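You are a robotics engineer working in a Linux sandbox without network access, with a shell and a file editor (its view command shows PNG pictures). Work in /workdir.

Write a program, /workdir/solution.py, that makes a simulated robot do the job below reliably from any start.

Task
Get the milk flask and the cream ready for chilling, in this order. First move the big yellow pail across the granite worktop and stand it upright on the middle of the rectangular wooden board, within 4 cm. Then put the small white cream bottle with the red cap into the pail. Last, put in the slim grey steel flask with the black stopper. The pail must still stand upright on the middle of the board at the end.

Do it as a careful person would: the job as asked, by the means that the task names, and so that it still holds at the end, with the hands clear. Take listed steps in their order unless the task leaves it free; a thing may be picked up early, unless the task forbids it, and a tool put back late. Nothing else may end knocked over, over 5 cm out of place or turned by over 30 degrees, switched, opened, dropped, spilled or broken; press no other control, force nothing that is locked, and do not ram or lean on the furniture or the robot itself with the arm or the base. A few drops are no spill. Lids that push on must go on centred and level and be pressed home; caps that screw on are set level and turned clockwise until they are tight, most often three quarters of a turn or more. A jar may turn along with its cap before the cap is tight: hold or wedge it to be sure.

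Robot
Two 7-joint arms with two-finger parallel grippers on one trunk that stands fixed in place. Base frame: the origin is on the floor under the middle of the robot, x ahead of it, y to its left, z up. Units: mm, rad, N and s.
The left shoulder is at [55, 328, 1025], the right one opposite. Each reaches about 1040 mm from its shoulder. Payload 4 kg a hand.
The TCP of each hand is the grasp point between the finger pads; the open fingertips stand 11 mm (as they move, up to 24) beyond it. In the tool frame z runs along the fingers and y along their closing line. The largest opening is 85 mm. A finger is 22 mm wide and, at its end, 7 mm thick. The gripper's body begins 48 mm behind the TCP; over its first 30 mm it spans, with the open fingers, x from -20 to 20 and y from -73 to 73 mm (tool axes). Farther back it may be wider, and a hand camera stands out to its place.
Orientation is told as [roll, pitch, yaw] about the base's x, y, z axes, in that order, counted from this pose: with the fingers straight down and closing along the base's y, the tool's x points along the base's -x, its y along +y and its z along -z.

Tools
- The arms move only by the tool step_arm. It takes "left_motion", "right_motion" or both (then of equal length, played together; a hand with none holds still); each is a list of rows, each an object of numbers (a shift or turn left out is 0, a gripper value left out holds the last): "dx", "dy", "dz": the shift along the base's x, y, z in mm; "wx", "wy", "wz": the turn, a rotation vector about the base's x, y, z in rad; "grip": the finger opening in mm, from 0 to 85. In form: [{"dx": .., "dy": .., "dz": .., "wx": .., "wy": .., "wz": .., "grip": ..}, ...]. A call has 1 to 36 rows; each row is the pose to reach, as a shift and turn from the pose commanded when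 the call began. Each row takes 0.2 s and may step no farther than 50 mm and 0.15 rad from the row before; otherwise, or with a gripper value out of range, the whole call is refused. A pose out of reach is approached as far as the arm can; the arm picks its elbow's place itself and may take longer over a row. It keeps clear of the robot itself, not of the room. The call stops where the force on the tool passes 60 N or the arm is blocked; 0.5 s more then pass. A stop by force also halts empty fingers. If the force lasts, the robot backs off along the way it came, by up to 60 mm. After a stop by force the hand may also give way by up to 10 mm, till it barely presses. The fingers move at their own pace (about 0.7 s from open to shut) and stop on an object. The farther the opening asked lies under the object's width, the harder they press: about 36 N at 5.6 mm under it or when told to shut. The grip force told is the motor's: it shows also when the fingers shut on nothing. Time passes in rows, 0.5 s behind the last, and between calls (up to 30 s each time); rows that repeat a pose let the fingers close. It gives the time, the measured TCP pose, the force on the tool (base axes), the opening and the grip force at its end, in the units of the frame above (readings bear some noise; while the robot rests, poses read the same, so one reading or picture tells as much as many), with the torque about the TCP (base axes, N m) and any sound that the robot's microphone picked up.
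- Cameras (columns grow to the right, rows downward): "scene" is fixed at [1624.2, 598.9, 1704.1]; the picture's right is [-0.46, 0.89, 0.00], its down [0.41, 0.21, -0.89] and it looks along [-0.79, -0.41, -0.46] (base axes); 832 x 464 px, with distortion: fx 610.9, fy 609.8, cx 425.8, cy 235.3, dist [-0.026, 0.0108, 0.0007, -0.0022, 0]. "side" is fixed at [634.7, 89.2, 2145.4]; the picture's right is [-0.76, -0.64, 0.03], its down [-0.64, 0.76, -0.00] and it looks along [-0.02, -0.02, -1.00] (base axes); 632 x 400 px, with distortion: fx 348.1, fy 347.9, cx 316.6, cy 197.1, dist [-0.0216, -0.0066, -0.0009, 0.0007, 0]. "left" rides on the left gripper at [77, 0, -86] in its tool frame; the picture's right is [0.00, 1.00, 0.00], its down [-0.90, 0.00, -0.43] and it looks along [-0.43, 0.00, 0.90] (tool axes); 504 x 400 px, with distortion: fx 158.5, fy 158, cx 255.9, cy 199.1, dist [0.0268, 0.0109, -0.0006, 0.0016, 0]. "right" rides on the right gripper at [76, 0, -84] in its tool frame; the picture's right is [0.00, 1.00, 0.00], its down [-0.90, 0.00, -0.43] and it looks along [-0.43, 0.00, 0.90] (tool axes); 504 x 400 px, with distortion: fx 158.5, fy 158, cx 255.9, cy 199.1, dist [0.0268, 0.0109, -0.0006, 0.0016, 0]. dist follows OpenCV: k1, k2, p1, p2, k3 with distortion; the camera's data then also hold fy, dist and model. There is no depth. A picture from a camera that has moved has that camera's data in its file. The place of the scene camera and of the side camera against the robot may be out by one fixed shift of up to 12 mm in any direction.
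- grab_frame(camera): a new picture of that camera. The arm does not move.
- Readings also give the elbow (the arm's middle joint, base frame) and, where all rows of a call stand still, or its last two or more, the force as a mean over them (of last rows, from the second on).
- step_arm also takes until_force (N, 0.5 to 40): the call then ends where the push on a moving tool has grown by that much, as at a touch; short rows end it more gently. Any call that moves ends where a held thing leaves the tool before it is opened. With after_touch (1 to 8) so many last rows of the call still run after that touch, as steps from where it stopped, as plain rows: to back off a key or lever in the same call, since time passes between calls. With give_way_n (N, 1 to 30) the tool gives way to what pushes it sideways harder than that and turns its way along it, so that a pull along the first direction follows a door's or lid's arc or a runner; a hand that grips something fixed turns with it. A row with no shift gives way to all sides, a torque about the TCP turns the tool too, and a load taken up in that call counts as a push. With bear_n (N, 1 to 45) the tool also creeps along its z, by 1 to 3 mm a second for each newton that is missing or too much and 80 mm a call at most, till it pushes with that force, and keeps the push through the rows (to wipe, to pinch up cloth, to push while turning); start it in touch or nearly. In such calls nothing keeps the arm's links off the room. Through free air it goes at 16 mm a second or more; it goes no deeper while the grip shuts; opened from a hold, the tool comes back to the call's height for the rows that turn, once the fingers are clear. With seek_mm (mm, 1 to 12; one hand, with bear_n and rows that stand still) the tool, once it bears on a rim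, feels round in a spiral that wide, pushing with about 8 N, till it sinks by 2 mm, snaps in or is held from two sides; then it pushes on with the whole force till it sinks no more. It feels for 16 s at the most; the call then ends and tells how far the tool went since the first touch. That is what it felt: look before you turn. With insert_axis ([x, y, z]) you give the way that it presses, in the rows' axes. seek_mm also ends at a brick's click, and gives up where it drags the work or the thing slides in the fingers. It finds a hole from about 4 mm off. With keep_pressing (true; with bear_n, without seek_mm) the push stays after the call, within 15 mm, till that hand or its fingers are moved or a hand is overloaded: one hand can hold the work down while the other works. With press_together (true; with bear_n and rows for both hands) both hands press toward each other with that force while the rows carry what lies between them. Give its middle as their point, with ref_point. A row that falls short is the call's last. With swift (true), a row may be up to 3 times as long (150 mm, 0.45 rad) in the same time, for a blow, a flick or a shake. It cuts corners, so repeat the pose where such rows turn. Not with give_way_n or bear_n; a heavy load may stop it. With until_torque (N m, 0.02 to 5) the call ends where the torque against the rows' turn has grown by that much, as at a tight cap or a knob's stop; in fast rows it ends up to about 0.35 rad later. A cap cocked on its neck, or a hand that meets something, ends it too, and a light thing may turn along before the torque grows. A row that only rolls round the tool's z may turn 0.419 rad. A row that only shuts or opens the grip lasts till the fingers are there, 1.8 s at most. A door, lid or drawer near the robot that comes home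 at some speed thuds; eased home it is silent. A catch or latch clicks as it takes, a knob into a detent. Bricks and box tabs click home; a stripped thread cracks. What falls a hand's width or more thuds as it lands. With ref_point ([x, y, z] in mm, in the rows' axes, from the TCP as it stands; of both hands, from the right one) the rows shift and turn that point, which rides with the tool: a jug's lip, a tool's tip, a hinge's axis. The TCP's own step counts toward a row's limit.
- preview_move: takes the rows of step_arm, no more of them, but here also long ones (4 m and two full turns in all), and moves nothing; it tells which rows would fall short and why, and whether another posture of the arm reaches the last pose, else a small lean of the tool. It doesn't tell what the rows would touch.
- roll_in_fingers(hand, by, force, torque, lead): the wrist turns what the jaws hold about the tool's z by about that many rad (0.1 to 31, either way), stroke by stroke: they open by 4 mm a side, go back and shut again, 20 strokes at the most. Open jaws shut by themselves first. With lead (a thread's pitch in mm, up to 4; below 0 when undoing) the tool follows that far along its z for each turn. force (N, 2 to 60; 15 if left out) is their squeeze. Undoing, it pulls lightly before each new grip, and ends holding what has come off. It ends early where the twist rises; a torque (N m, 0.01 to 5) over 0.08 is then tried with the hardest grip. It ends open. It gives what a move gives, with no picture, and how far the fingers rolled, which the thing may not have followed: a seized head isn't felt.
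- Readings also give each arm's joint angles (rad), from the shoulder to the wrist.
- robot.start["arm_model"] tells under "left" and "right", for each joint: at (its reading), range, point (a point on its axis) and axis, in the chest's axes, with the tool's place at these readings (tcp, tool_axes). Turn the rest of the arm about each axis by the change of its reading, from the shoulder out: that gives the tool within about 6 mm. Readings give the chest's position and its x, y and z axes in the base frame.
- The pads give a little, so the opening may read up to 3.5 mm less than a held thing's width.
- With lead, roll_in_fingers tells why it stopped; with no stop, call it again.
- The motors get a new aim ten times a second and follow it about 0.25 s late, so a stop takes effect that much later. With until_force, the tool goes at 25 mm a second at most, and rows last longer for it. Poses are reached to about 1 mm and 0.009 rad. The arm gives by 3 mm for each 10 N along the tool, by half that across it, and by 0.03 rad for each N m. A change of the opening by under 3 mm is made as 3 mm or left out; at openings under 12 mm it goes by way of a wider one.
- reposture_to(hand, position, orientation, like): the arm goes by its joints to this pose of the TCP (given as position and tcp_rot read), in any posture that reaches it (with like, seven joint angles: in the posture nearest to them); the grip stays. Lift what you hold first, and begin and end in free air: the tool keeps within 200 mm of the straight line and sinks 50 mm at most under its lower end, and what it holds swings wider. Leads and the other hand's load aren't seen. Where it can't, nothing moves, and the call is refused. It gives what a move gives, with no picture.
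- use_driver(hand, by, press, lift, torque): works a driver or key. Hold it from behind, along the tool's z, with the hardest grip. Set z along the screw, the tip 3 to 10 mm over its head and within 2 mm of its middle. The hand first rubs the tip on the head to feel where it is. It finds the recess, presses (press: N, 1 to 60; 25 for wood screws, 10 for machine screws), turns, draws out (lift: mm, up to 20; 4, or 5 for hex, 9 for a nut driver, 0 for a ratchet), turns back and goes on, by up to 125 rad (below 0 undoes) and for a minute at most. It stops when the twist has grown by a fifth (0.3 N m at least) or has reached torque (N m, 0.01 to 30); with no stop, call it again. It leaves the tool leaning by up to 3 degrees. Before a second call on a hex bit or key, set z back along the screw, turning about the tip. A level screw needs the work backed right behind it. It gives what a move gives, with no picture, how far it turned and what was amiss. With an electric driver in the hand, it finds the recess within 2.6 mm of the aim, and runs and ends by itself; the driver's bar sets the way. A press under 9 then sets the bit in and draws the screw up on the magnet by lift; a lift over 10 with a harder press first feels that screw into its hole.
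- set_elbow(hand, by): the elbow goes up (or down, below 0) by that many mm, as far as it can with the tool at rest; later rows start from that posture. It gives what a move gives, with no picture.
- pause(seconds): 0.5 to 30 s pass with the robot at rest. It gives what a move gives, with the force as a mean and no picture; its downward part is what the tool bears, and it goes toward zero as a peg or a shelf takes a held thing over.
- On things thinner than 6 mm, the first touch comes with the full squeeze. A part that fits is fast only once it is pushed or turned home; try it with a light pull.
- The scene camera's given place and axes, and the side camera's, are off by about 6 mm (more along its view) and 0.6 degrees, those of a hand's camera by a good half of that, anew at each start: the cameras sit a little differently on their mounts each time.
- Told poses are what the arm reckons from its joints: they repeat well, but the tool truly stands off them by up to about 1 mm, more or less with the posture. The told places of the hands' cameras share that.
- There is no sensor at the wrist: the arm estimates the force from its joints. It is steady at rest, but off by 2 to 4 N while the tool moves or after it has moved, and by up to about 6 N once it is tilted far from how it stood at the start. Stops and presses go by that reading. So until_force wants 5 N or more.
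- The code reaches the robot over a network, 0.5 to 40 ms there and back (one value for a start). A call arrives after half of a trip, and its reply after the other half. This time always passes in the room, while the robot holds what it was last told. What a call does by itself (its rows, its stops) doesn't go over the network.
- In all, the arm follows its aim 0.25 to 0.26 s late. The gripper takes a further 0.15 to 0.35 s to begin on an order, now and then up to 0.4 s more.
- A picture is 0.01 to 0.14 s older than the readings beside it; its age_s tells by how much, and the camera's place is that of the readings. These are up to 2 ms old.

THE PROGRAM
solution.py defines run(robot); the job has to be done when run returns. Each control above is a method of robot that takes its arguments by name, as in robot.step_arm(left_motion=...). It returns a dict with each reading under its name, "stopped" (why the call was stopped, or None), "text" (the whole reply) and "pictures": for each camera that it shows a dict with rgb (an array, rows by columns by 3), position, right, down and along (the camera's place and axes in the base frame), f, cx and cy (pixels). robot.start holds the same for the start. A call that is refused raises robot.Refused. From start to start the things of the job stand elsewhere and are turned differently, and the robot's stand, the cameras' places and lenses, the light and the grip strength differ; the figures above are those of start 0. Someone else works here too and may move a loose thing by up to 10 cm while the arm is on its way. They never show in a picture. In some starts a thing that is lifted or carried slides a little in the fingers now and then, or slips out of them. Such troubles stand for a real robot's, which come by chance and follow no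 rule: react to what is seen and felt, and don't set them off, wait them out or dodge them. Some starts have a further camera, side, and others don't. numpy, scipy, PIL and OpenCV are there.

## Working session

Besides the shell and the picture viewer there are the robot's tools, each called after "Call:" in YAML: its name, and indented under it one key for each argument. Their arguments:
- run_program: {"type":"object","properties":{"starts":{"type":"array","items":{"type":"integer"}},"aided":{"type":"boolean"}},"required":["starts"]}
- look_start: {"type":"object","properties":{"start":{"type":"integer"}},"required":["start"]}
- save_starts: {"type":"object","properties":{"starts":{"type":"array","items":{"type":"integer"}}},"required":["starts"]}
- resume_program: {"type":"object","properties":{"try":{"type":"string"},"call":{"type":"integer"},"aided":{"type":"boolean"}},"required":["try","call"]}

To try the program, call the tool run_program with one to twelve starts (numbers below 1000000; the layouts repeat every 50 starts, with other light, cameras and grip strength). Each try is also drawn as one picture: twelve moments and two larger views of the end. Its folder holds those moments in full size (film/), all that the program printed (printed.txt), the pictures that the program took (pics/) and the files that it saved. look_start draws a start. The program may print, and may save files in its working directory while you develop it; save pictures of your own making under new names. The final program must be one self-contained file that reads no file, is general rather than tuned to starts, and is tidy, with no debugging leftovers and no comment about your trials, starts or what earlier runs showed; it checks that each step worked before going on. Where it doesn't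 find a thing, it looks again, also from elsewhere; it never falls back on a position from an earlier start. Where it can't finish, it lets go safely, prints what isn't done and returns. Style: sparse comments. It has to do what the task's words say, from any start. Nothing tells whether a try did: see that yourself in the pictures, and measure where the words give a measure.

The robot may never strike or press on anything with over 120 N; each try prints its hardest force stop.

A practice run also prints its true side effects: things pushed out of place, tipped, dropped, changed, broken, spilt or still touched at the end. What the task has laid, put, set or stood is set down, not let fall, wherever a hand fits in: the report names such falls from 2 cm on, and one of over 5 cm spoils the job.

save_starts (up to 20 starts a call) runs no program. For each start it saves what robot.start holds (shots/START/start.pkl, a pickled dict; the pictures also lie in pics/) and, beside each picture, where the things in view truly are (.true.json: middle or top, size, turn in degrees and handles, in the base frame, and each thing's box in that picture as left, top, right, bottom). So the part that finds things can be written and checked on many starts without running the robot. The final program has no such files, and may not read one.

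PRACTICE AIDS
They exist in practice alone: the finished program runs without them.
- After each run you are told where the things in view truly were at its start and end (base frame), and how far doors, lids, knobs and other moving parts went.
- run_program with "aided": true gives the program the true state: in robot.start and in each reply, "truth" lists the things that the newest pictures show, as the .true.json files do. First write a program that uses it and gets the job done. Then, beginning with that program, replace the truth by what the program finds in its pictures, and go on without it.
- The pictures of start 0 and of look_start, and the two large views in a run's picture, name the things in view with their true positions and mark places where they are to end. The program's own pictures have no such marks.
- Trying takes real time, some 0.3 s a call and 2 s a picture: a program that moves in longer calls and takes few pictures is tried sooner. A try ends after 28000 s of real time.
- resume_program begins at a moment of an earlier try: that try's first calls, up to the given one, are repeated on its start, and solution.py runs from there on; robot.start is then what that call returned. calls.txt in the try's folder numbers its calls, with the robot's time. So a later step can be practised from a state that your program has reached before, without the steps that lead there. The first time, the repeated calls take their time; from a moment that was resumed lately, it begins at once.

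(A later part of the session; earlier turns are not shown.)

Call:
run_program:
  starts: [513,518,521,528,533,535,538,540,543,547,548,549]

```text
start 513: the program ran to its end; ended at 331 s after 175 calls; force stops 0; side effects: none; picture: runs/036_start513/film.png
truly, at the start (base frame, mm): bucket middle [653.0, 214.0, 1032.0], turned 134.0 degrees; wooden board middle [867.0, 21.0, 908.0], turned -141.0 degrees; cream bottle middle [980.0, -110.0, 984.0], turned 6.0 degrees; pail top [653.0, 214.0, 904.0], turned 134.0 degrees; steel flask middle [798.0, -355.0, 1017.0], turned 166.0 degrees; black scarf middle [288.0, 547.0, 946.0], its own corners [[295.0, 729.0, 903.0], [165.0, 573.0, 846.0], [286.0, 425.0, 851.0], [455.0, 513.0, 906.0]], 46% lying open; oven timer knob middle [514.0, -412.0, 792.0], turned to 0.0 degrees (shut 0.0, open 240.0); oven temperature knob middle [410.0, -497.0, 792.0], turned to 0.0 degrees (shut 0.0, open 255.0); bucket handle middle [749.0, 306.0, 1138.0], turned to 93.0 degrees (shut 93.0, open -93.0); linen cloth middle [409.0, 658.0, 915.0], its own corners [[321.0, 1035.0, 901.0], [67.0, 746.0, 901.0], [450.0, 268.0, 901.0], [736.0, 510.0, 905.0]], 73% lying open; spectacles middle [394.0, 754.0, 982.0], turned -167.0 degrees; oven function knob middle [303.0, -584.0, 792.0], turned to 0.0 degrees (shut 0.0, open 120.0); steel flask stopper middle [798.0, -355.0, 1127.0], turned 166.0 degrees; bombilla straw middle [736.0, 499.0, 990.0], turned 61.0 degrees
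truly, at the end (base frame, mm): bucket middle [849.0, 29.0, 1048.0], turned 86.0 degrees; wooden board middle [867.0, 21.0, 908.0], turned -141.0 degrees; cream bottle middle [882.0, -12.0, 1004.0], turned 15.0 degrees; pail top [849.0, 29.0, 920.0], turned 86.0 degrees; steel flask middle [862.0, 68.0, 1037.0], turned -165.0 degrees
truly, parts that move: oven timer knob turns from 0 (shut) to 240 (open) degrees: 0 at the start, 0 to 0 on the way, 0 at the end; oven temperature knob turns from 0 (shut) to 255 (open) degrees: 0 at the start, 0 to 0 on the way, 0 at the end; bucket handle turns from 93 (shut) to -93 (open) degrees: 93 at the start, 93 to 93 on the way, 93 at the end; oven function knob turns from 0 (shut) to 120 (open) degrees: 0 at the start, 0 to 0 on the way, 0 at the end; kettle lid turns from 0 (shut) to 82 (open) degrees: -0 at the start, -0 to -0 on the way, -0 at the end; kettle switch turns from 0 (shut) to 14 (open) degrees: 0 at the start, 0 to 0 on the way, 0 at the end
Looking again: the load slipped out of the right hand.
Done: the pail stands on the board with the cream and the flask in it.

start 518: the program ran to its end; ended at 321 s after 178 calls; force stops 0; side effects: none; picture: runs/036_start518/film.png
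truly, at the start (base frame, mm): bucket middle [638.0, 264.0, 1032.0], turned -138.0 degrees; wooden board middle [839.0, 69.0, 908.0], turned -138.0 degrees; cream bottle middle [791.0, -389.0, 984.0], turned -151.0 degrees; pail top [638.0, 264.0, 904.0], turned -138.0 degrees; steel flask middle [702.0, -330.0, 1017.0], turned -82.0 degrees; bucket handle middle [549.0, 363.0, 1138.0], turned to 93.0 degrees (shut 93.0, open -93.0); black scarf middle [235.0, 566.0, 946.0], its own corners [[233.0, 748.0, 903.0], [111.0, 586.0, 846.0], [239.0, 445.0, 851.0], [403.0, 540.0, 906.0]], 46% lying open; steel flask stopper middle [702.0, -330.0, 1127.0], turned -82.0 degrees; oven temperature knob middle [408.0, -470.0, 792.0], turned to 0.0 degrees (shut 0.0, open 255.0); oven timer knob middle [508.0, -381.0, 792.0], turned to 0.0 degrees (shut 0.0, open 240.0); linen cloth middle [351.0, 683.0, 915.0], its own corners [[245.0, 1055.0, 901.0], [5.0, 754.0, 901.0], [411.0, 295.0, 901.0], [685.0, 551.0, 905.0]], 73% lying open; oven function knob middle [305.0, -562.0, 792.0], turned to 0.0 degrees (shut 0.0, open 120.0); bombilla straw middle [685.0, 540.0, 990.0], turned 64.0 degrees; spectacles middle [331.0, 778.0, 982.0], turned -164.0 degrees; lid middle [791.0, -389.0, 1063.0], turned -151.0 degrees; steel mate cup middle [690.0, 560.0, 945.0], turned -138.0 degrees
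truly, at the end (base frame, mm): bucket middle [837.0, 68.0, 1048.0], turned -157.0 degrees; wooden board middle [839.0, 69.0, 908.0], turned -138.0 degrees; cream bottle middle [862.0, 30.0, 1004.0], turned -121.0 degrees; pail top [837.0, 68.0, 920.0], turned -157.0 degrees; steel flask middle [852.0, 116.0, 1037.0], turned -53.0 degrees; bucket handle middle [785.0, 191.0, 1154.0], turned to 93.0 degrees (shut 93.0, open -93.0)
truly, parts that move: bucket handle turns from 93 (shut) to -93 (open) degrees: 93 at the start, 93 to 93 on the way, 93 at the end; oven temperature knob turns from 0 (shut) to 255 (open) degrees: 0 at the start, 0 to 0 on the way, 0 at the end; oven timer knob turns from 0 (shut) to 240 (open) degrees: 0 at the start, 0 to 0 on the way, 0 at the end; oven function knob turns from 0 (shut) to 120 (open) degrees: 0 at the start, 0 to 0 on the way, 0 at the end; kettle switch turns from 0 (shut) to 14 (open) degrees: 0 at the start, 0 to 0 on the way, 0 at the end; kettle lid turns from 0 (shut) to 82 (open) degrees: -0 at the start, -0 to -0 on the way, -0 at the end
Done: the pail stands on the board with the cream and the flask in it.

start 521: the program ran to its end; ended at 203 s after 115 calls; force stops 0; side effects: none; picture: runs/036_start521/film.png
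truly, at the start (base frame, mm): bucket middle [266.0, 658.0, 1032.0], turned -6.0 degrees; wooden board middle [590.0, 664.0, 908.0], turned -115.0 degrees; cream bottle middle [734.0, 384.0, 984.0], turned 3.0 degrees; pail top [266.0, 658.0, 904.0], turned -6.0 degrees; steel flask middle [982.0, 307.0, 1017.0], turned 25.0 degrees; bucket handle middle [253.0, 526.0, 1138.0], turned to 93.0 degrees (shut 93.0, open -93.0); bombilla straw middle [120.0, 950.0, 990.0], turned 108.0 degrees; steel mate cup middle [111.0, 968.0, 945.0], turned -94.0 degrees; white napkin middle [302.0, 1011.0, 905.0], its own corners [[196.0, 1061.0, 901.0], [236.0, 916.0, 909.0], [408.0, 963.0, 909.0], [370.0, 1107.0, 900.0]], 98% lying open; yerba tin lid middle [72.0, 1050.0, 973.0], turned -94.0 degrees; yerba tin middle [72.0, 1050.0, 938.0], turned -94.0 degrees; letter rack middle [147.0, 1115.0, 1281.0], turned -94.0 degrees; service charge bill middle [155.0, 1114.0, 1296.0], its own corners [[134.0, 1171.0, 1256.0], [126.0, 1061.0, 1256.0], [178.0, 1057.0, 1336.0], [185.0, 1167.0, 1336.0]], 61% lying open; power bill middle [156.0, 1114.0, 1298.0], its own corners [[133.0, 1171.0, 1256.0], [125.0, 1061.0, 1256.0], [180.0, 1057.0, 1340.0], [188.0, 1167.0, 1340.0]], 58% lying open; water bill middle [157.0, 1114.0, 1300.0], its own corners [[133.0, 1171.0, 1256.0], [125.0, 1061.0, 1256.0], [182.0, 1057.0, 1344.0], [190.0, 1167.0, 1344.0]], 63% lying open; back left burner knob middle [598.0, -322.0, 792.0], turned to 0.0 degrees (shut 0.0, open 180.0)
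truly, at the end (base frame, mm): bucket middle [583.0, 665.0, 1048.0], turned -16.0 degrees; wooden board middle [590.0, 664.0, 908.0], turned -115.0 degrees; cream bottle middle [637.0, 653.0, 1004.0], turned 21.0 degrees; pail top [583.0, 665.0, 920.0], turned -16.0 degrees; steel flask middle [578.0, 712.0, 1037.0], turned 75.0 degrees; bucket handle middle [546.0, 537.0, 1154.0], turned to 93.0 degrees (shut 93.0, open -93.0); steel flask stopper middle [578.0, 712.0, 1147.0], turned 75.0 degrees; lid middle [637.0, 653.0, 1083.0], turned 21.0 degrees; kettle lid middle [764.0, -446.0, 1050.0], turned 66.0 degrees
truly, parts that move: bucket handle turns from 93 (shut) to -93 (open) degrees: 93 at the start, 93 to 93 on the way, 93 at the end; back left burner knob turns from 0 (shut) to 180 (open) degrees: 0 at the start, 0 to 0 on the way, 0 at the end; centre burner knob turns from 0 (shut) to 180 (open) degrees: 0 at the start, 0 to 0 on the way, 0 at the end; front left burner knob turns from 0 (shut) to 180 (open) degrees: 0 at the start, 0 to 0 on the way, 0 at the end; back right burner knob turns from 0 (shut) to 180 (open) degrees: 0 at the start, 0 to 0 on the way, 0 at the end; kettle switch turns from 0 (shut) to 14 (open) degrees: 0 at the start, 0 to 0 on the way, 0 at the end; oven timer knob turns from 0 (shut) to 240 (open) degrees: 0 at the start, 0 to 0 on the way, 0 at the end; kettle lid turns from 0 (shut) to 82 (open) degrees: -0 at the start, -0 to -0 on the way, -0 at the end
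Done: the pail stands on the board with the cream and the flask in it.

start 528: the program ran to its end; ended at 218 s after 115 calls; force stops 0; side effects: none; picture: runs/036_start528/film.png
truly, at the start (base frame, mm): bucket middle [556.0, 306.0, 1032.0], turned 42.0 degrees; wooden board middle [802.0, 137.0, 908.0], turned -137.0 degrees; cream bottle middle [627.0, -226.0, 984.0], turned -22.0 degrees; pail top [556.0, 306.0, 904.0], turned 42.0 degrees; steel flask middle [834.0, -448.0, 1017.0], turned 20.0 degrees; lid middle [627.0, -226.0, 1063.0], turned -22.0 degrees; bucket handle middle [644.0, 207.0, 1138.0], turned to 93.0 degrees (shut 93.0, open -93.0); oven temperature knob middle [381.0, -411.0, 792.0], turned to 0.0 degrees (shut 0.0, open 255.0); oven timer knob middle [479.0, -319.0, 792.0], turned to 0.0 degrees (shut 0.0, open 240.0); oven function knob middle [280.0, -504.0, 792.0], turned to 0.0 degrees (shut 0.0, open 120.0); black scarf middle [188.0, 623.0, 946.0], its own corners [[183.0, 804.0, 903.0], [64.0, 640.0, 846.0], [195.0, 501.0, 851.0], [357.0, 599.0, 906.0]], 46% lying open; bombilla straw middle [638.0, 605.0, 990.0], turned 65.0 degrees; steel mate cup middle [644.0, 625.0, 945.0], turned -137.0 degrees
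truly, at the end (base frame, mm): bucket middle [800.0, 142.0, 1048.0], turned 43.0 degrees; wooden board middle [802.0, 137.0, 908.0], turned -137.0 degrees; cream bottle middle [837.0, 102.0, 1004.0], turned 6.0 degrees; pail top [800.0, 142.0, 920.0], turned 43.0 degrees; steel flask middle [811.0, 185.0, 1037.0], turned 63.0 degrees; steel flask stopper middle [811.0, 185.0, 1147.0], turned 63.0 degrees
truly, parts that move: bucket handle turns from 93 (shut) to -93 (open) degrees: 93 at the start, 93 to 93 on the way, 93 at the end; oven temperature knob turns from 0 (shut) to 255 (open) degrees: 0 at the start, 0 to 0 on the way, 0 at the end; oven timer knob turns from 0 (shut) to 240 (open) degrees: 0 at the start, 0 to 0 on the way, 0 at the end; oven function knob turns from 0 (shut) to 120 (open) degrees: 0 at the start, 0 to 0 on the way, 0 at the end; kettle switch turns from 0 (shut) to 14 (open) degrees: 0 at the start, 0 to 0 on the way, 0 at the end; kettle lid turns from 0 (shut) to 82 (open) degrees: -0 at the start, -0 to -0 on the way, -0 at the end
Done: the pail stands on the board with the cream and the flask in it.

start 533: the program ran to its end; ended at 341 s after 181 calls; force stops 0; side effects: none; picture: runs/036_start533/film.png
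truly, at the start (base frame, mm): bucket middle [615.0, 355.0, 1032.0], turned -129.0 degrees; wooden board middle [846.0, 196.0, 908.0], turned -129.0 degrees; cream bottle middle [983.0, 79.0, 984.0], turned -171.0 degrees; pail top [615.0, 355.0, 904.0], turned -129.0 degrees; steel flask middle [844.0, -221.0, 1017.0], turned -1.0 degrees; bucket handle middle [511.0, 437.0, 1138.0], turned to 93.0 degrees (shut 93.0, open -93.0); oven temperature knob middle [512.0, -408.0, 792.0], turned to 0.0 degrees (shut 0.0, open 255.0); black scarf middle [167.0, 584.0, 946.0], its own corners [[135.0, 763.0, 903.0], [42.0, 583.0, 846.0], [192.0, 465.0, 851.0], [338.0, 587.0, 906.0]], 46% lying open; oven function knob middle [426.0, -516.0, 792.0], turned to 0.0 degrees (shut 0.0, open 120.0); oven timer knob middle [595.0, -304.0, 792.0], turned to 0.0 degrees (shut 0.0, open 240.0); bombilla straw middle [615.0, 634.0, 990.0], turned 74.0 degrees; steel mate cup middle [617.0, 655.0, 945.0], turned -129.0 degrees; front left burner knob middle [341.0, -623.0, 792.0], turned to 0.0 degrees (shut 0.0, open 180.0)
truly, at the end (base frame, mm): bucket middle [842.0, 196.0, 1048.0], turned -137.0 degrees; wooden board middle [846.0, 196.0, 908.0], turned -129.0 degrees; cream bottle middle [884.0, 229.0, 1004.0], turned -164.0 degrees; pail top [842.0, 196.0, 920.0], turned -137.0 degrees; steel flask middle [855.0, 148.0, 1037.0], turned 16.0 degrees; bucket handle middle [752.0, 294.0, 1154.0], turned to 93.0 degrees (shut 93.0, open -93.0)
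truly, parts that move: bucket handle turns from 93 (shut) to -93 (open) degrees: 93 at the start, 93 to 93 on the way, 93 at the end; oven temperature knob turns from 0 (shut) to 255 (open) degrees: 0 at the start, 0 to 0 on the way, 0 at the end; oven function knob turns from 0 (shut) to 120 (open) degrees: 0 at the start, 0 to 0 on the way, 0 at the end; oven timer knob turns from 0 (shut) to 240 (open) degrees: 0 at the start, 0 to 0 on the way, 0 at the end; front left burner knob turns from 0 (shut) to 180 (open) degrees: 0 at the start, 0 to 0 on the way, 0 at the end; kettle switch turns from 0 (shut) to 14 (open) degrees: 0 at the start, 0 to 0 on the way, 0 at the end; kettle lid turns from 0 (shut) to 82 (open) degrees: -0 at the start, -0 to -0 on the way, -0 at the end
Done: the pail stands on the board with the cream and the flask in it.

start 535: the program ran to its end; ended at 395 s after 217 calls; force stops 0; side effects: none; picture: runs/036_start535/film.png
truly, at the start (base frame, mm): bucket middle [713.0, 332.0, 1032.0], turned -136.0 degrees; wooden board middle [976.0, 166.0, 908.0], turned 134.0 degrees; cream bottle middle [875.0, -379.0, 984.0], turned -155.0 degrees; pail top [713.0, 332.0, 904.0], turned -136.0 degrees; steel flask middle [944.0, -289.0, 1017.0], turned 9.0 degrees; bucket handle middle [621.0, 427.0, 1138.0], turned to 93.0 degrees (shut 93.0, open -93.0); black scarf middle [298.0, 617.0, 946.0], its own corners [[289.0, 798.0, 903.0], [174.0, 631.0, 846.0], [308.0, 495.0, 851.0], [468.0, 597.0, 906.0]], 46% lying open; oven temperature knob middle [514.0, -412.0, 792.0], turned to 0.0 degrees (shut 0.0, open 255.0); oven function knob middle [415.0, -508.0, 792.0], turned to 0.0 degrees (shut 0.0, open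 120.0); oven timer knob middle [610.0, -319.0, 792.0], turned to 0.0 degrees (shut 0.0, open 240.0); front left burner knob middle [317.0, -603.0, 792.0], turned to 0.0 degrees (shut 0.0, open 180.0)
truly, at the end (base frame, mm): bucket middle [948.0, 169.0, 1048.0], turned -170.0 degrees; wooden board middle [976.0, 166.0, 908.0], turned 134.0 degrees; cream bottle middle [959.0, 141.0, 1004.0], turned -120.0 degrees; pail top [948.0, 169.0, 920.0], turned -170.0 degrees; steel flask middle [976.0, 216.0, 1037.0], turned 63.0 degrees
truly, parts that move: bucket handle turns from 93 (shut) to -93 (open) degrees: 93 at the start, 93 to 93 on the way, 93 at the end; oven temperature knob turns from 0 (shut) to 255 (open) degrees: 0 at the start, 0 to 0 on the way, 0 at the end; oven function knob turns from 0 (shut) to 120 (open) degrees: 0 at the start, 0 to 0 on the way, 0 at the end; oven timer knob turns from 0 (shut) to 240 (open) degrees: 0 at the start, 0 to 0 on the way, 0 at the end; front left burner knob turns from 0 (shut) to 180 (open) degrees: 0 at the start, 0 to 0 on the way, 0 at the end; kettle switch turns from 0 (shut) to 14 (open) degrees: 0 at the start, 0 to 0 on the way, 0 at the end; kettle lid turns from 0 (shut) to 82 (open) degrees: -0 at the start, -0 to -0 on the way, -0 at the end
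Done: the pail stands on the board with the cream and the flask in it.

start 538: the program ran to its end; ended at 276 s after 149 calls; force stops 0; side effects: none; picture: runs/036_start538/film.png
truly, at the start (base frame, mm): bucket middle [667.0, 250.0, 1032.0], turned -139.0 degrees; wooden board middle [823.0, -6.0, 908.0], turned 47.0 degrees; cream bottle middle [851.0, -339.0, 984.0], turned 83.0 degrees; pail top [667.0, 250.0, 904.0], turned -139.0 degrees; steel flask middle [860.0, -466.0, 1017.0], turned -34.0 degrees; bucket handle middle [581.0, 351.0, 1138.0], turned to 93.0 degrees (shut 93.0, open -93.0); black scarf middle [270.0, 559.0, 946.0], its own corners [[271.0, 741.0, 903.0], [146.0, 581.0, 846.0], [272.0, 437.0, 851.0], [438.0, 530.0, 906.0]], 46% lying open; oven timer knob middle [526.0, -393.0, 792.0], turned to 0.0 degrees (shut 0.0, open 240.0); lid middle [851.0, -339.0, 1063.0], turned 83.0 degrees; oven temperature knob middle [425.0, -481.0, 792.0], turned to 0.0 degrees (shut 0.0, open 255.0); steel flask stopper middle [860.0, -466.0, 1127.0], turned -34.0 degrees; linen cloth middle [388.0, 674.0, 915.0], its own corners [[289.0, 1048.0, 901.0], [43.0, 751.0, 901.0], [441.0, 285.0, 901.0], [719.0, 536.0, 905.0]], 73% lying open; spectacles middle [370.0, 770.0, 982.0], turned -165.0 degrees; bombilla straw middle [719.0, 525.0, 990.0], turned 63.0 degrees; oven function knob middle [320.0, -571.0, 792.0], turned to 0.0 degrees (shut 0.0, open 120.0)
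truly, at the end (base frame, mm): bucket middle [822.0, -6.0, 1048.0], turned -167.0 degrees; wooden board middle [823.0, -6.0, 908.0], turned 47.0 degrees; cream bottle middle [853.0, 31.0, 1004.0], turned 105.0 degrees; pail top [822.0, -6.0, 920.0], turned -167.0 degrees; steel flask middle [839.0, -56.0, 1037.0], turned -1.0 degrees; bucket handle middle [791.0, 123.0, 1154.0], turned to 93.0 degrees (shut 93.0, open -93.0)
truly, parts that move: bucket handle turns from 93 (shut) to -93 (open) degrees: 93 at the start, 93 to 93 on the way, 93 at the end; oven timer knob turns from 0 (shut) to 240 (open) degrees: 0 at the start, 0 to 0 on the way, 0 at the end; oven temperature knob turns from 0 (shut) to 255 (open) degrees: 0 at the start, 0 to 0 on the way, 0 at the end; oven function knob turns from 0 (shut) to 120 (open) degrees: 0 at the start, 0 to 0 on the way, 0 at the end; kettle switch turns from 0 (shut) to 14 (open) degrees: 0 at the start, 0 to 0 on the way, 0 at the end; kettle lid turns from 0 (shut) to 82 (open) degrees: -0 at the start, -0 to -0 on the way, -0 at the end
Done: the pail stands on the board with the cream and the flask in it.

start 540: the program ran to its end; ended at 244 s after 131 calls; force stops 0; side effects: none; picture: runs/036_start540/film.png
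truly, at the start (base frame, mm): bucket middle [650.0, 222.0, 1032.0], turned -51.0 degrees; wooden board middle [821.0, -35.0, 908.0], turned 45.0 degrees; cream bottle middle [625.0, -297.0, 984.0], turned -1.0 degrees; pail top [650.0, 222.0, 904.0], turned -51.0 degrees; steel flask middle [773.0, -377.0, 1017.0], turned -121.0 degrees; bucket handle middle [547.0, 139.0, 1138.0], turned to 93.0 degrees (shut 93.0, open -93.0); lid middle [625.0, -297.0, 1063.0], turned -1.0 degrees; black scarf middle [251.0, 593.0, 946.0], its own corners [[257.0, 774.0, 903.0], [128.0, 619.0, 846.0], [249.0, 471.0, 851.0], [417.0, 558.0, 906.0]], 46% lying open; oven timer knob middle [477.0, -367.0, 792.0], turned to 0.0 degrees (shut 0.0, open 240.0); oven temperature knob middle [373.0, -451.0, 792.0], turned to 0.0 degrees (shut 0.0, open 255.0); steel flask stopper middle [773.0, -377.0, 1127.0], turned -121.0 degrees; oven function knob middle [266.0, -538.0, 792.0], turned to 0.0 degrees (shut 0.0, open 120.0); bombilla straw middle [699.0, 545.0, 990.0], turned 61.0 degrees; linen cloth middle [372.0, 704.0, 915.0], its own corners [[284.0, 1080.0, 901.0], [29.0, 792.0, 901.0], [413.0, 313.0, 901.0], [699.0, 556.0, 905.0]], 73% lying open; spectacles middle [357.0, 800.0, 982.0], turned -167.0 degrees; steel mate cup middle [705.0, 564.0, 945.0], turned -141.0 degrees
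truly, at the end (base frame, mm): bucket middle [821.0, -32.0, 1048.0], turned -60.0 degrees; wooden board middle [821.0, -35.0, 908.0], turned 45.0 degrees; cream bottle middle [856.0, -74.0, 1004.0], turned 21.0 degrees; pail top [821.0, -32.0, 920.0], turned -60.0 degrees; steel flask middle [835.0, 9.0, 1037.0], turned -94.0 degrees; bucket handle middle [706.0, -99.0, 1154.0], turned to 93.0 degrees (shut 93.0, open -93.0)
truly, parts that move: bucket handle turns from 93 (shut) to -93 (open) degrees: 93 at the start, 93 to 93 on the way, 93 at the end; oven timer knob turns from 0 (shut) to 240 (open) degrees: 0 at the start, 0 to 0 on the way, 0 at the end; oven temperature knob turns from 0 (shut) to 255 (open) degrees: 0 at the start, 0 to 0 on the way, 0 at the end; oven function knob turns from 0 (shut) to 120 (open) degrees: 0 at the start, 0 to 0 on the way, 0 at the end; kettle switch turns from 0 (shut) to 14 (open) degrees: 0 at the start, 0 to 0 on the way, 0 at the end; kettle lid turns from 0 (shut) to 82 (open) degrees: -0 at the start, -0 to -0 on the way, -0 at the end
Looking again: the pail has moved.
Done: the pail stands on the board with the cream and the flask in it.

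start 543: the program ran to its end; ended at 267 s after 148 calls; force stops 0; side effects: none; picture: runs/036_start543/film.png
truly, at the start (base frame, mm): bucket middle [613.0, 404.0, 1032.0], turned -46.0 degrees; wooden board middle [858.0, 265.0, 908.0], turned -128.0 degrees; cream bottle middle [989.0, 168.0, 984.0], turned -125.0 degrees; pail top [613.0, 404.0, 904.0], turned -46.0 degrees; steel flask middle [803.0, -77.0, 1017.0], turned -74.0 degrees; bucket handle middle [518.0, 312.0, 1138.0], turned to 93.0 degrees (shut 93.0, open -93.0); oven function knob middle [439.0, -448.0, 792.0], turned to 0.0 degrees (shut 0.0, open 120.0); oven temperature knob middle [524.0, -340.0, 792.0], turned to 0.0 degrees (shut 0.0, open 255.0); front left burner knob middle [354.0, -554.0, 792.0], turned to 0.0 degrees (shut 0.0, open 180.0); black scarf middle [178.0, 652.0, 946.0], its own corners [[145.0, 831.0, 903.0], [53.0, 651.0, 846.0], [203.0, 533.0, 851.0], [349.0, 655.0, 906.0]], 46% lying open; oven timer knob middle [608.0, -235.0, 792.0], turned to 0.0 degrees (shut 0.0, open 240.0); back left burner knob middle [304.0, -617.0, 792.0], turned to 0.0 degrees (shut 0.0, open 180.0)
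truly, at the end (base frame, mm): bucket middle [857.0, 267.0, 1048.0], turned -47.0 degrees; wooden board middle [858.0, 265.0, 908.0], turned -128.0 degrees; cream bottle middle [891.0, 308.0, 1004.0], turned -137.0 degrees; pail top [857.0, 267.0, 920.0], turned -47.0 degrees; steel flask middle [880.0, 224.0, 1037.0], turned -59.0 degrees; bucket handle middle [760.0, 176.0, 1154.0], turned to 93.0 degrees (shut 93.0, open -93.0)
truly, parts that move: bucket handle turns from 93 (shut) to -93 (open) degrees: 93 at the start, 93 to 93 on the way, 93 at the end; oven function knob turns from 0 (shut) to 120 (open) degrees: 0 at the start, 0 to 0 on the way, 0 at the end; oven temperature knob turns from 0 (shut) to 255 (open) degrees: 0 at the start, 0 to 0 on the way, 0 at the end; front left burner knob turns from 0 (shut) to 180 (open) degrees: 0 at the start, 0 to 0 on the way, 0 at the end; oven timer knob turns from 0 (shut) to 240 (open) degrees: 0 at the start, 0 to 0 on the way, 0 at the end; back left burner knob turns from 0 (shut) to 180 (open) degrees: 0 at the start, 0 to 0 on the way, 0 at the end; kettle switch turns from 0 (shut) to 14 (open) degrees: 0 at the start, 0 to 0 on the way, 0 at the end; kettle lid turns from 0 (shut) to 82 (open) degrees: -0 at the start, -0 to -0 on the way, -0 at the end
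Done: the pail stands on the board with the cream and the flask in it.

start 547: the program ran to its end; ended at 305 s after 157 calls; force stops 0; side effects: none; picture: runs/036_start547/film.png
truly, at the start (base frame, mm): bucket middle [731.0, 268.0, 1032.0], turned -141.0 degrees; wooden board middle [924.0, 64.0, 908.0], turned -141.0 degrees; cream bottle middle [953.0, -106.0, 984.0], turned 146.0 degrees; pail top [731.0, 268.0, 904.0], turned -141.0 degrees; steel flask middle [879.0, -480.0, 1017.0], turned -173.0 degrees; bucket handle middle [647.0, 371.0, 1138.0], turned to 93.0 degrees (shut 93.0, open -93.0); black scarf middle [342.0, 588.0, 946.0], its own corners [[348.0, 769.0, 903.0], [219.0, 613.0, 846.0], [341.0, 466.0, 851.0], [509.0, 554.0, 906.0]], 46% lying open; oven temperature knob middle [469.0, -456.0, 792.0], turned to 0.0 degrees (shut 0.0, open 255.0); oven timer knob middle [573.0, -371.0, 792.0], turned to 0.0 degrees (shut 0.0, open 240.0); oven function knob middle [362.0, -543.0, 792.0], turned to 0.0 degrees (shut 0.0, open 120.0); linen cloth middle [463.0, 699.0, 915.0], its own corners [[374.0, 1076.0, 901.0], [120.0, 786.0, 901.0], [506.0, 309.0, 901.0], [791.0, 552.0, 905.0]], 73% lying open; spectacles middle [447.0, 795.0, 982.0], turned -167.0 degrees
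truly, at the end (base frame, mm): bucket middle [900.0, 69.0, 1048.0], turned 177.0 degrees; wooden board middle [924.0, 64.0, 908.0], turned -141.0 degrees; cream bottle middle [937.0, 64.0, 1004.0], turned 161.0 degrees; pail top [900.0, 69.0, 920.0], turned 177.0 degrees; steel flask middle [893.0, 127.0, 1037.0], turned -91.0 degrees
truly, parts that move: bucket handle turns from 93 (shut) to -93 (open) degrees: 93 at the start, 93 to 93 on the way, 93 at the end; oven temperature knob turns from 0 (shut) to 255 (open) degrees: 0 at the start, 0 to 0 on the way, 0 at the end; oven timer knob turns from 0 (shut) to 240 (open) degrees: 0 at the start, 0 to 0 on the way, 0 at the end; oven function knob turns from 0 (shut) to 120 (open) degrees: 0 at the start, 0 to 0 on the way, 0 at the end; kettle lid turns from 0 (shut) to 82 (open) degrees: -0 at the start, -0 to -0 on the way, -0 at the end; kettle switch turns from 0 (shut) to 14 (open) degrees: 0 at the start, 0 to 0 on the way, 0 at the end
Done: the pail stands on the board with the cream and the flask in it.

start 548: the program ran to its end; ended at 345 s after 187 calls; force stops 0; side effects: none; picture: runs/036_start548/film.png
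truly, at the start (base frame, mm): bucket middle [667.0, 272.0, 1032.0], turned 128.0 degrees; wooden board middle [866.0, 45.0, 908.0], turned -135.0 degrees; cream bottle middle [833.0, -272.0, 984.0], turned 45.0 degrees; pail top [667.0, 272.0, 904.0], turned 128.0 degrees; steel flask middle [721.0, -274.0, 1017.0], turned -143.0 degrees; black scarf middle [276.0, 582.0, 946.0], its own corners [[274.0, 763.0, 903.0], [152.0, 602.0, 846.0], [280.0, 460.0, 851.0], [444.0, 555.0, 906.0]], 46% lying open; steel flask stopper middle [721.0, -274.0, 1127.0], turned -143.0 degrees; oven temperature knob middle [446.0, -455.0, 792.0], turned to 0.0 degrees (shut 0.0, open 255.0); oven timer knob middle [546.0, -366.0, 792.0], turned to 0.0 degrees (shut 0.0, open 240.0); bucket handle middle [771.0, 354.0, 1138.0], turned to 93.0 degrees (shut 93.0, open -93.0); oven function knob middle [343.0, -547.0, 792.0], turned to 0.0 degrees (shut 0.0, open 120.0); linen cloth middle [392.0, 699.0, 915.0], its own corners [[287.0, 1071.0, 901.0], [46.0, 771.0, 901.0], [451.0, 310.0, 901.0], [725.0, 565.0, 905.0]], 73% lying open; spectacles middle [372.0, 794.0, 982.0], turned -164.0 degrees
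truly, at the end (base frame, mm): bucket middle [850.0, 49.0, 1048.0], turned 92.0 degrees; wooden board middle [866.0, 45.0, 908.0], turned -135.0 degrees; cream bottle middle [884.0, 7.0, 1004.0], turned 70.0 degrees; pail top [850.0, 49.0, 920.0], turned 92.0 degrees; steel flask middle [865.0, 90.0, 1037.0], turned -129.0 degrees
truly, parts that move: oven temperature knob turns from 0 (shut) to 255 (open) degrees: 0 at the start, 0 to 0 on the way, 0 at the end; oven timer knob turns from 0 (shut) to 240 (open) degrees: 0 at the start, 0 to 0 on the way, 0 at the end; bucket handle turns from 93 (shut) to -93 (open) degrees: 93 at the start, 93 to 93 on the way, 93 at the end; oven function knob turns from 0 (shut) to 120 (open) degrees: 0 at the start, 0 to 0 on the way, 0 at the end; kettle switch turns from 0 (shut) to 14 (open) degrees: 0 at the start, 0 to 0 on the way, 0 at the end; kettle lid turns from 0 (shut) to 82 (open) degrees: -0 at the start, -0 to -0 on the way, -0 at the end
Done: the pail stands on the board with the cream and the flask in it.

start 549: the program ran to its end; ended at 293 s after 153 calls; force stops 0; side effects: none; picture: runs/036_start549/film.png
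truly, at the start (base frame, mm): bucket middle [622.0, 209.0, 1032.0], turned -147.0 degrees; wooden board middle [836.0, -30.0, 908.0], turned -127.0 degrees; cream bottle middle [679.0, -343.0, 984.0], turned 50.0 degrees; pail top [622.0, 209.0, 904.0], turned -147.0 degrees; steel flask middle [811.0, -526.0, 1017.0], turned 37.0 degrees; bucket handle middle [549.0, 320.0, 1138.0], turned to 93.0 degrees (shut 93.0, open -93.0); lid middle [679.0, -343.0, 1063.0], turned 50.0 degrees; black scarf middle [265.0, 570.0, 946.0], its own corners [[273.0, 752.0, 903.0], [142.0, 597.0, 846.0], [262.0, 449.0, 851.0], [431.0, 535.0, 906.0]], 46% lying open; oven timer knob middle [484.0, -391.0, 792.0], turned to 0.0 degrees (shut 0.0, open 240.0); oven temperature knob middle [379.0, -474.0, 792.0], turned to 0.0 degrees (shut 0.0, open 255.0); linen cloth middle [387.0, 681.0, 915.0], its own corners [[302.0, 1058.0, 901.0], [45.0, 771.0, 901.0], [425.0, 290.0, 901.0], [713.0, 530.0, 905.0]], 73% lying open; spectacles middle [372.0, 777.0, 982.0], turned -167.0 degrees; oven function knob middle [272.0, -560.0, 792.0], turned to 0.0 degrees (shut 0.0, open 120.0); bombilla straw middle [712.0, 519.0, 990.0], turned 61.0 degrees; steel mate cup middle [719.0, 539.0, 945.0], turned -141.0 degrees
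truly, at the end (base frame, mm): bucket middle [833.0, -29.0, 1048.0], turned -176.0 degrees; wooden board middle [836.0, -30.0, 908.0], turned -127.0 degrees; cream bottle middle [867.0, 11.0, 1004.0], turned 73.0 degrees; steel flask middle [845.0, -68.0, 1037.0], turned 75.0 degrees; bucket handle middle [823.0, 103.0, 1154.0], turned to 93.0 degrees (shut 93.0, open -93.0)
truly, parts that move: bucket handle turns from 93 (shut) to -93 (open) degrees: 93 at the start, 93 to 93 on the way, 93 at the end; oven timer knob turns from 0 (shut) to 240 (open) degrees: 0 at the start, 0 to 0 on the way, 0 at the end; oven temperature knob turns from 0 (shut) to 255 (open) degrees: 0 at the start, 0 to 0 on the way, 0 at the end; oven function knob turns from 0 (shut) to 120 (open) degrees: 0 at the start, 0 to 0 on the way, 0 at the end; kettle lid turns from 0 (shut) to 82 (open) degrees: -0 at the start, -0 to -0 on the way, -0 at the end; kettle switch turns from 0 (shut) to 14 (open) degrees: 0 at the start, 0 to 0 on the way, 0 at the end
Done: the pail stands on the board with the cream and the flask in it.
```

```bash
cd /workdir && cmp solution.py solution_final_v2.py && echo same; grep -n -B6 -A16 pause runs/036_start513/calls.txt | cut -d' ' -f1- | tr '\n' ';'; echo; cat runs/03[56]_start*/printed.txt | sort | uniq -c
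```

```text
same
48-48 93.1 s step_arm;49-49 93.2 s grab_frame;50-50 95.0 s step_arm;51-51 95.0 s grab_frame;52-52 96.6 s step_arm;53-53 98.7 s step_arm;54:54 100.2 s pause;55-55 102.0 s step_arm;56-56 104.7 s step_arm;57-57 108.1 s step_arm;58-58 108.1 s grab_frame;59-59 108.2 s grab_frame;60-60 108.3 s grab_frame;61-61 108.4 s grab_frame;62-62 119.0 s step_arm;63-63 119.1 s grab_frame;64-64 120.9 s step_arm;65-65 120.9 s grab_frame;66-66 123.3 s step_arm;67-67 125.3 s step_arm;68-68 125.4 s grab_frame;69-69 127.2 s step_arm;70-70 127.2 s grab_frame;
     24 Done: the pail stands on the board with the cream and the flask in it.
      1 Looking again: the load slipped out of the left hand.
      1 Looking again: the load slipped out of the right hand.
      4 Looking again: the pail has moved.
```

View /workdir/runs/036_start513/film.png

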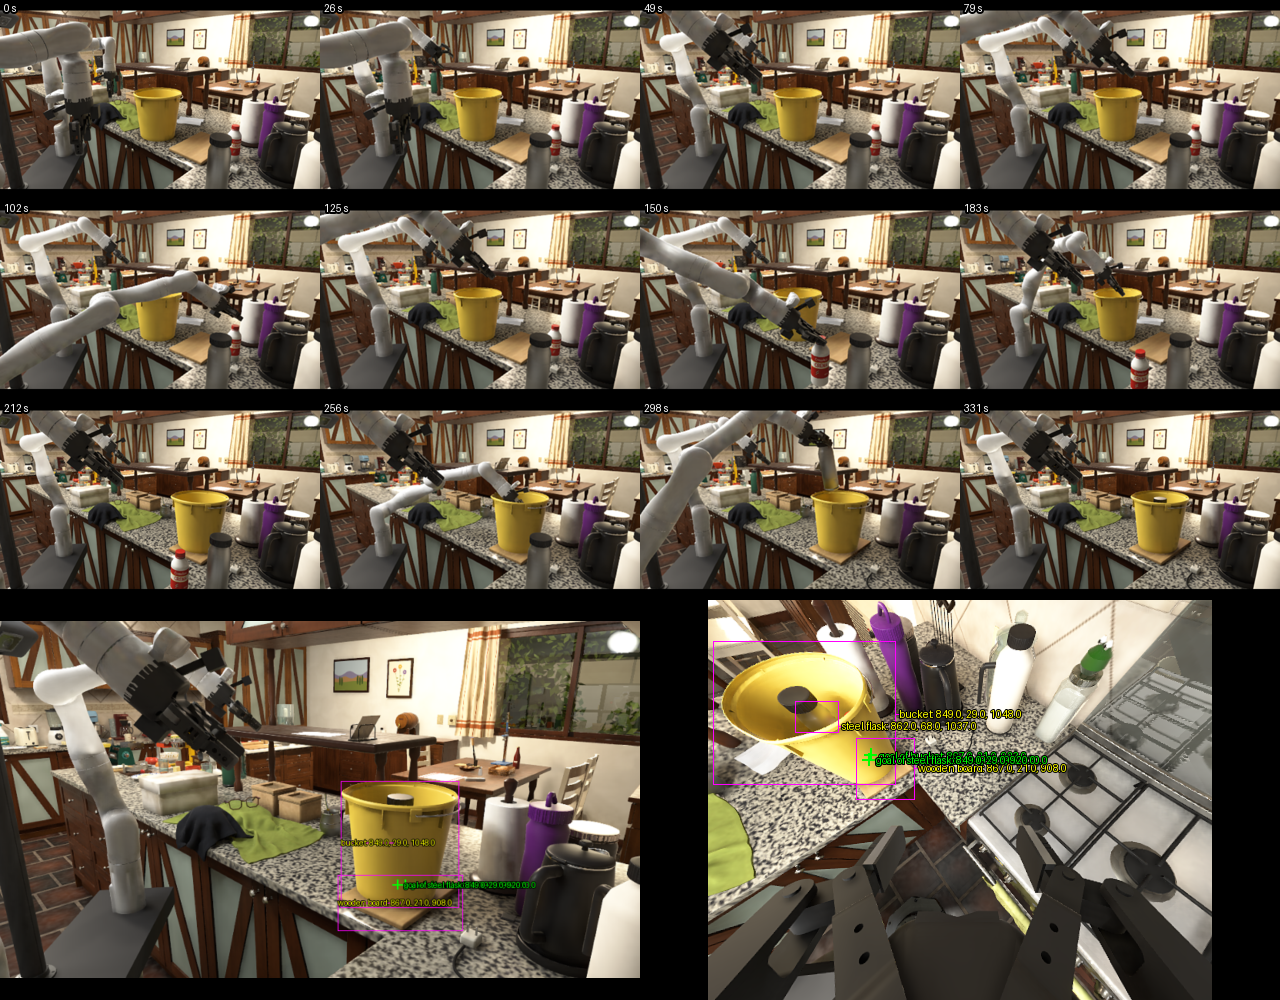

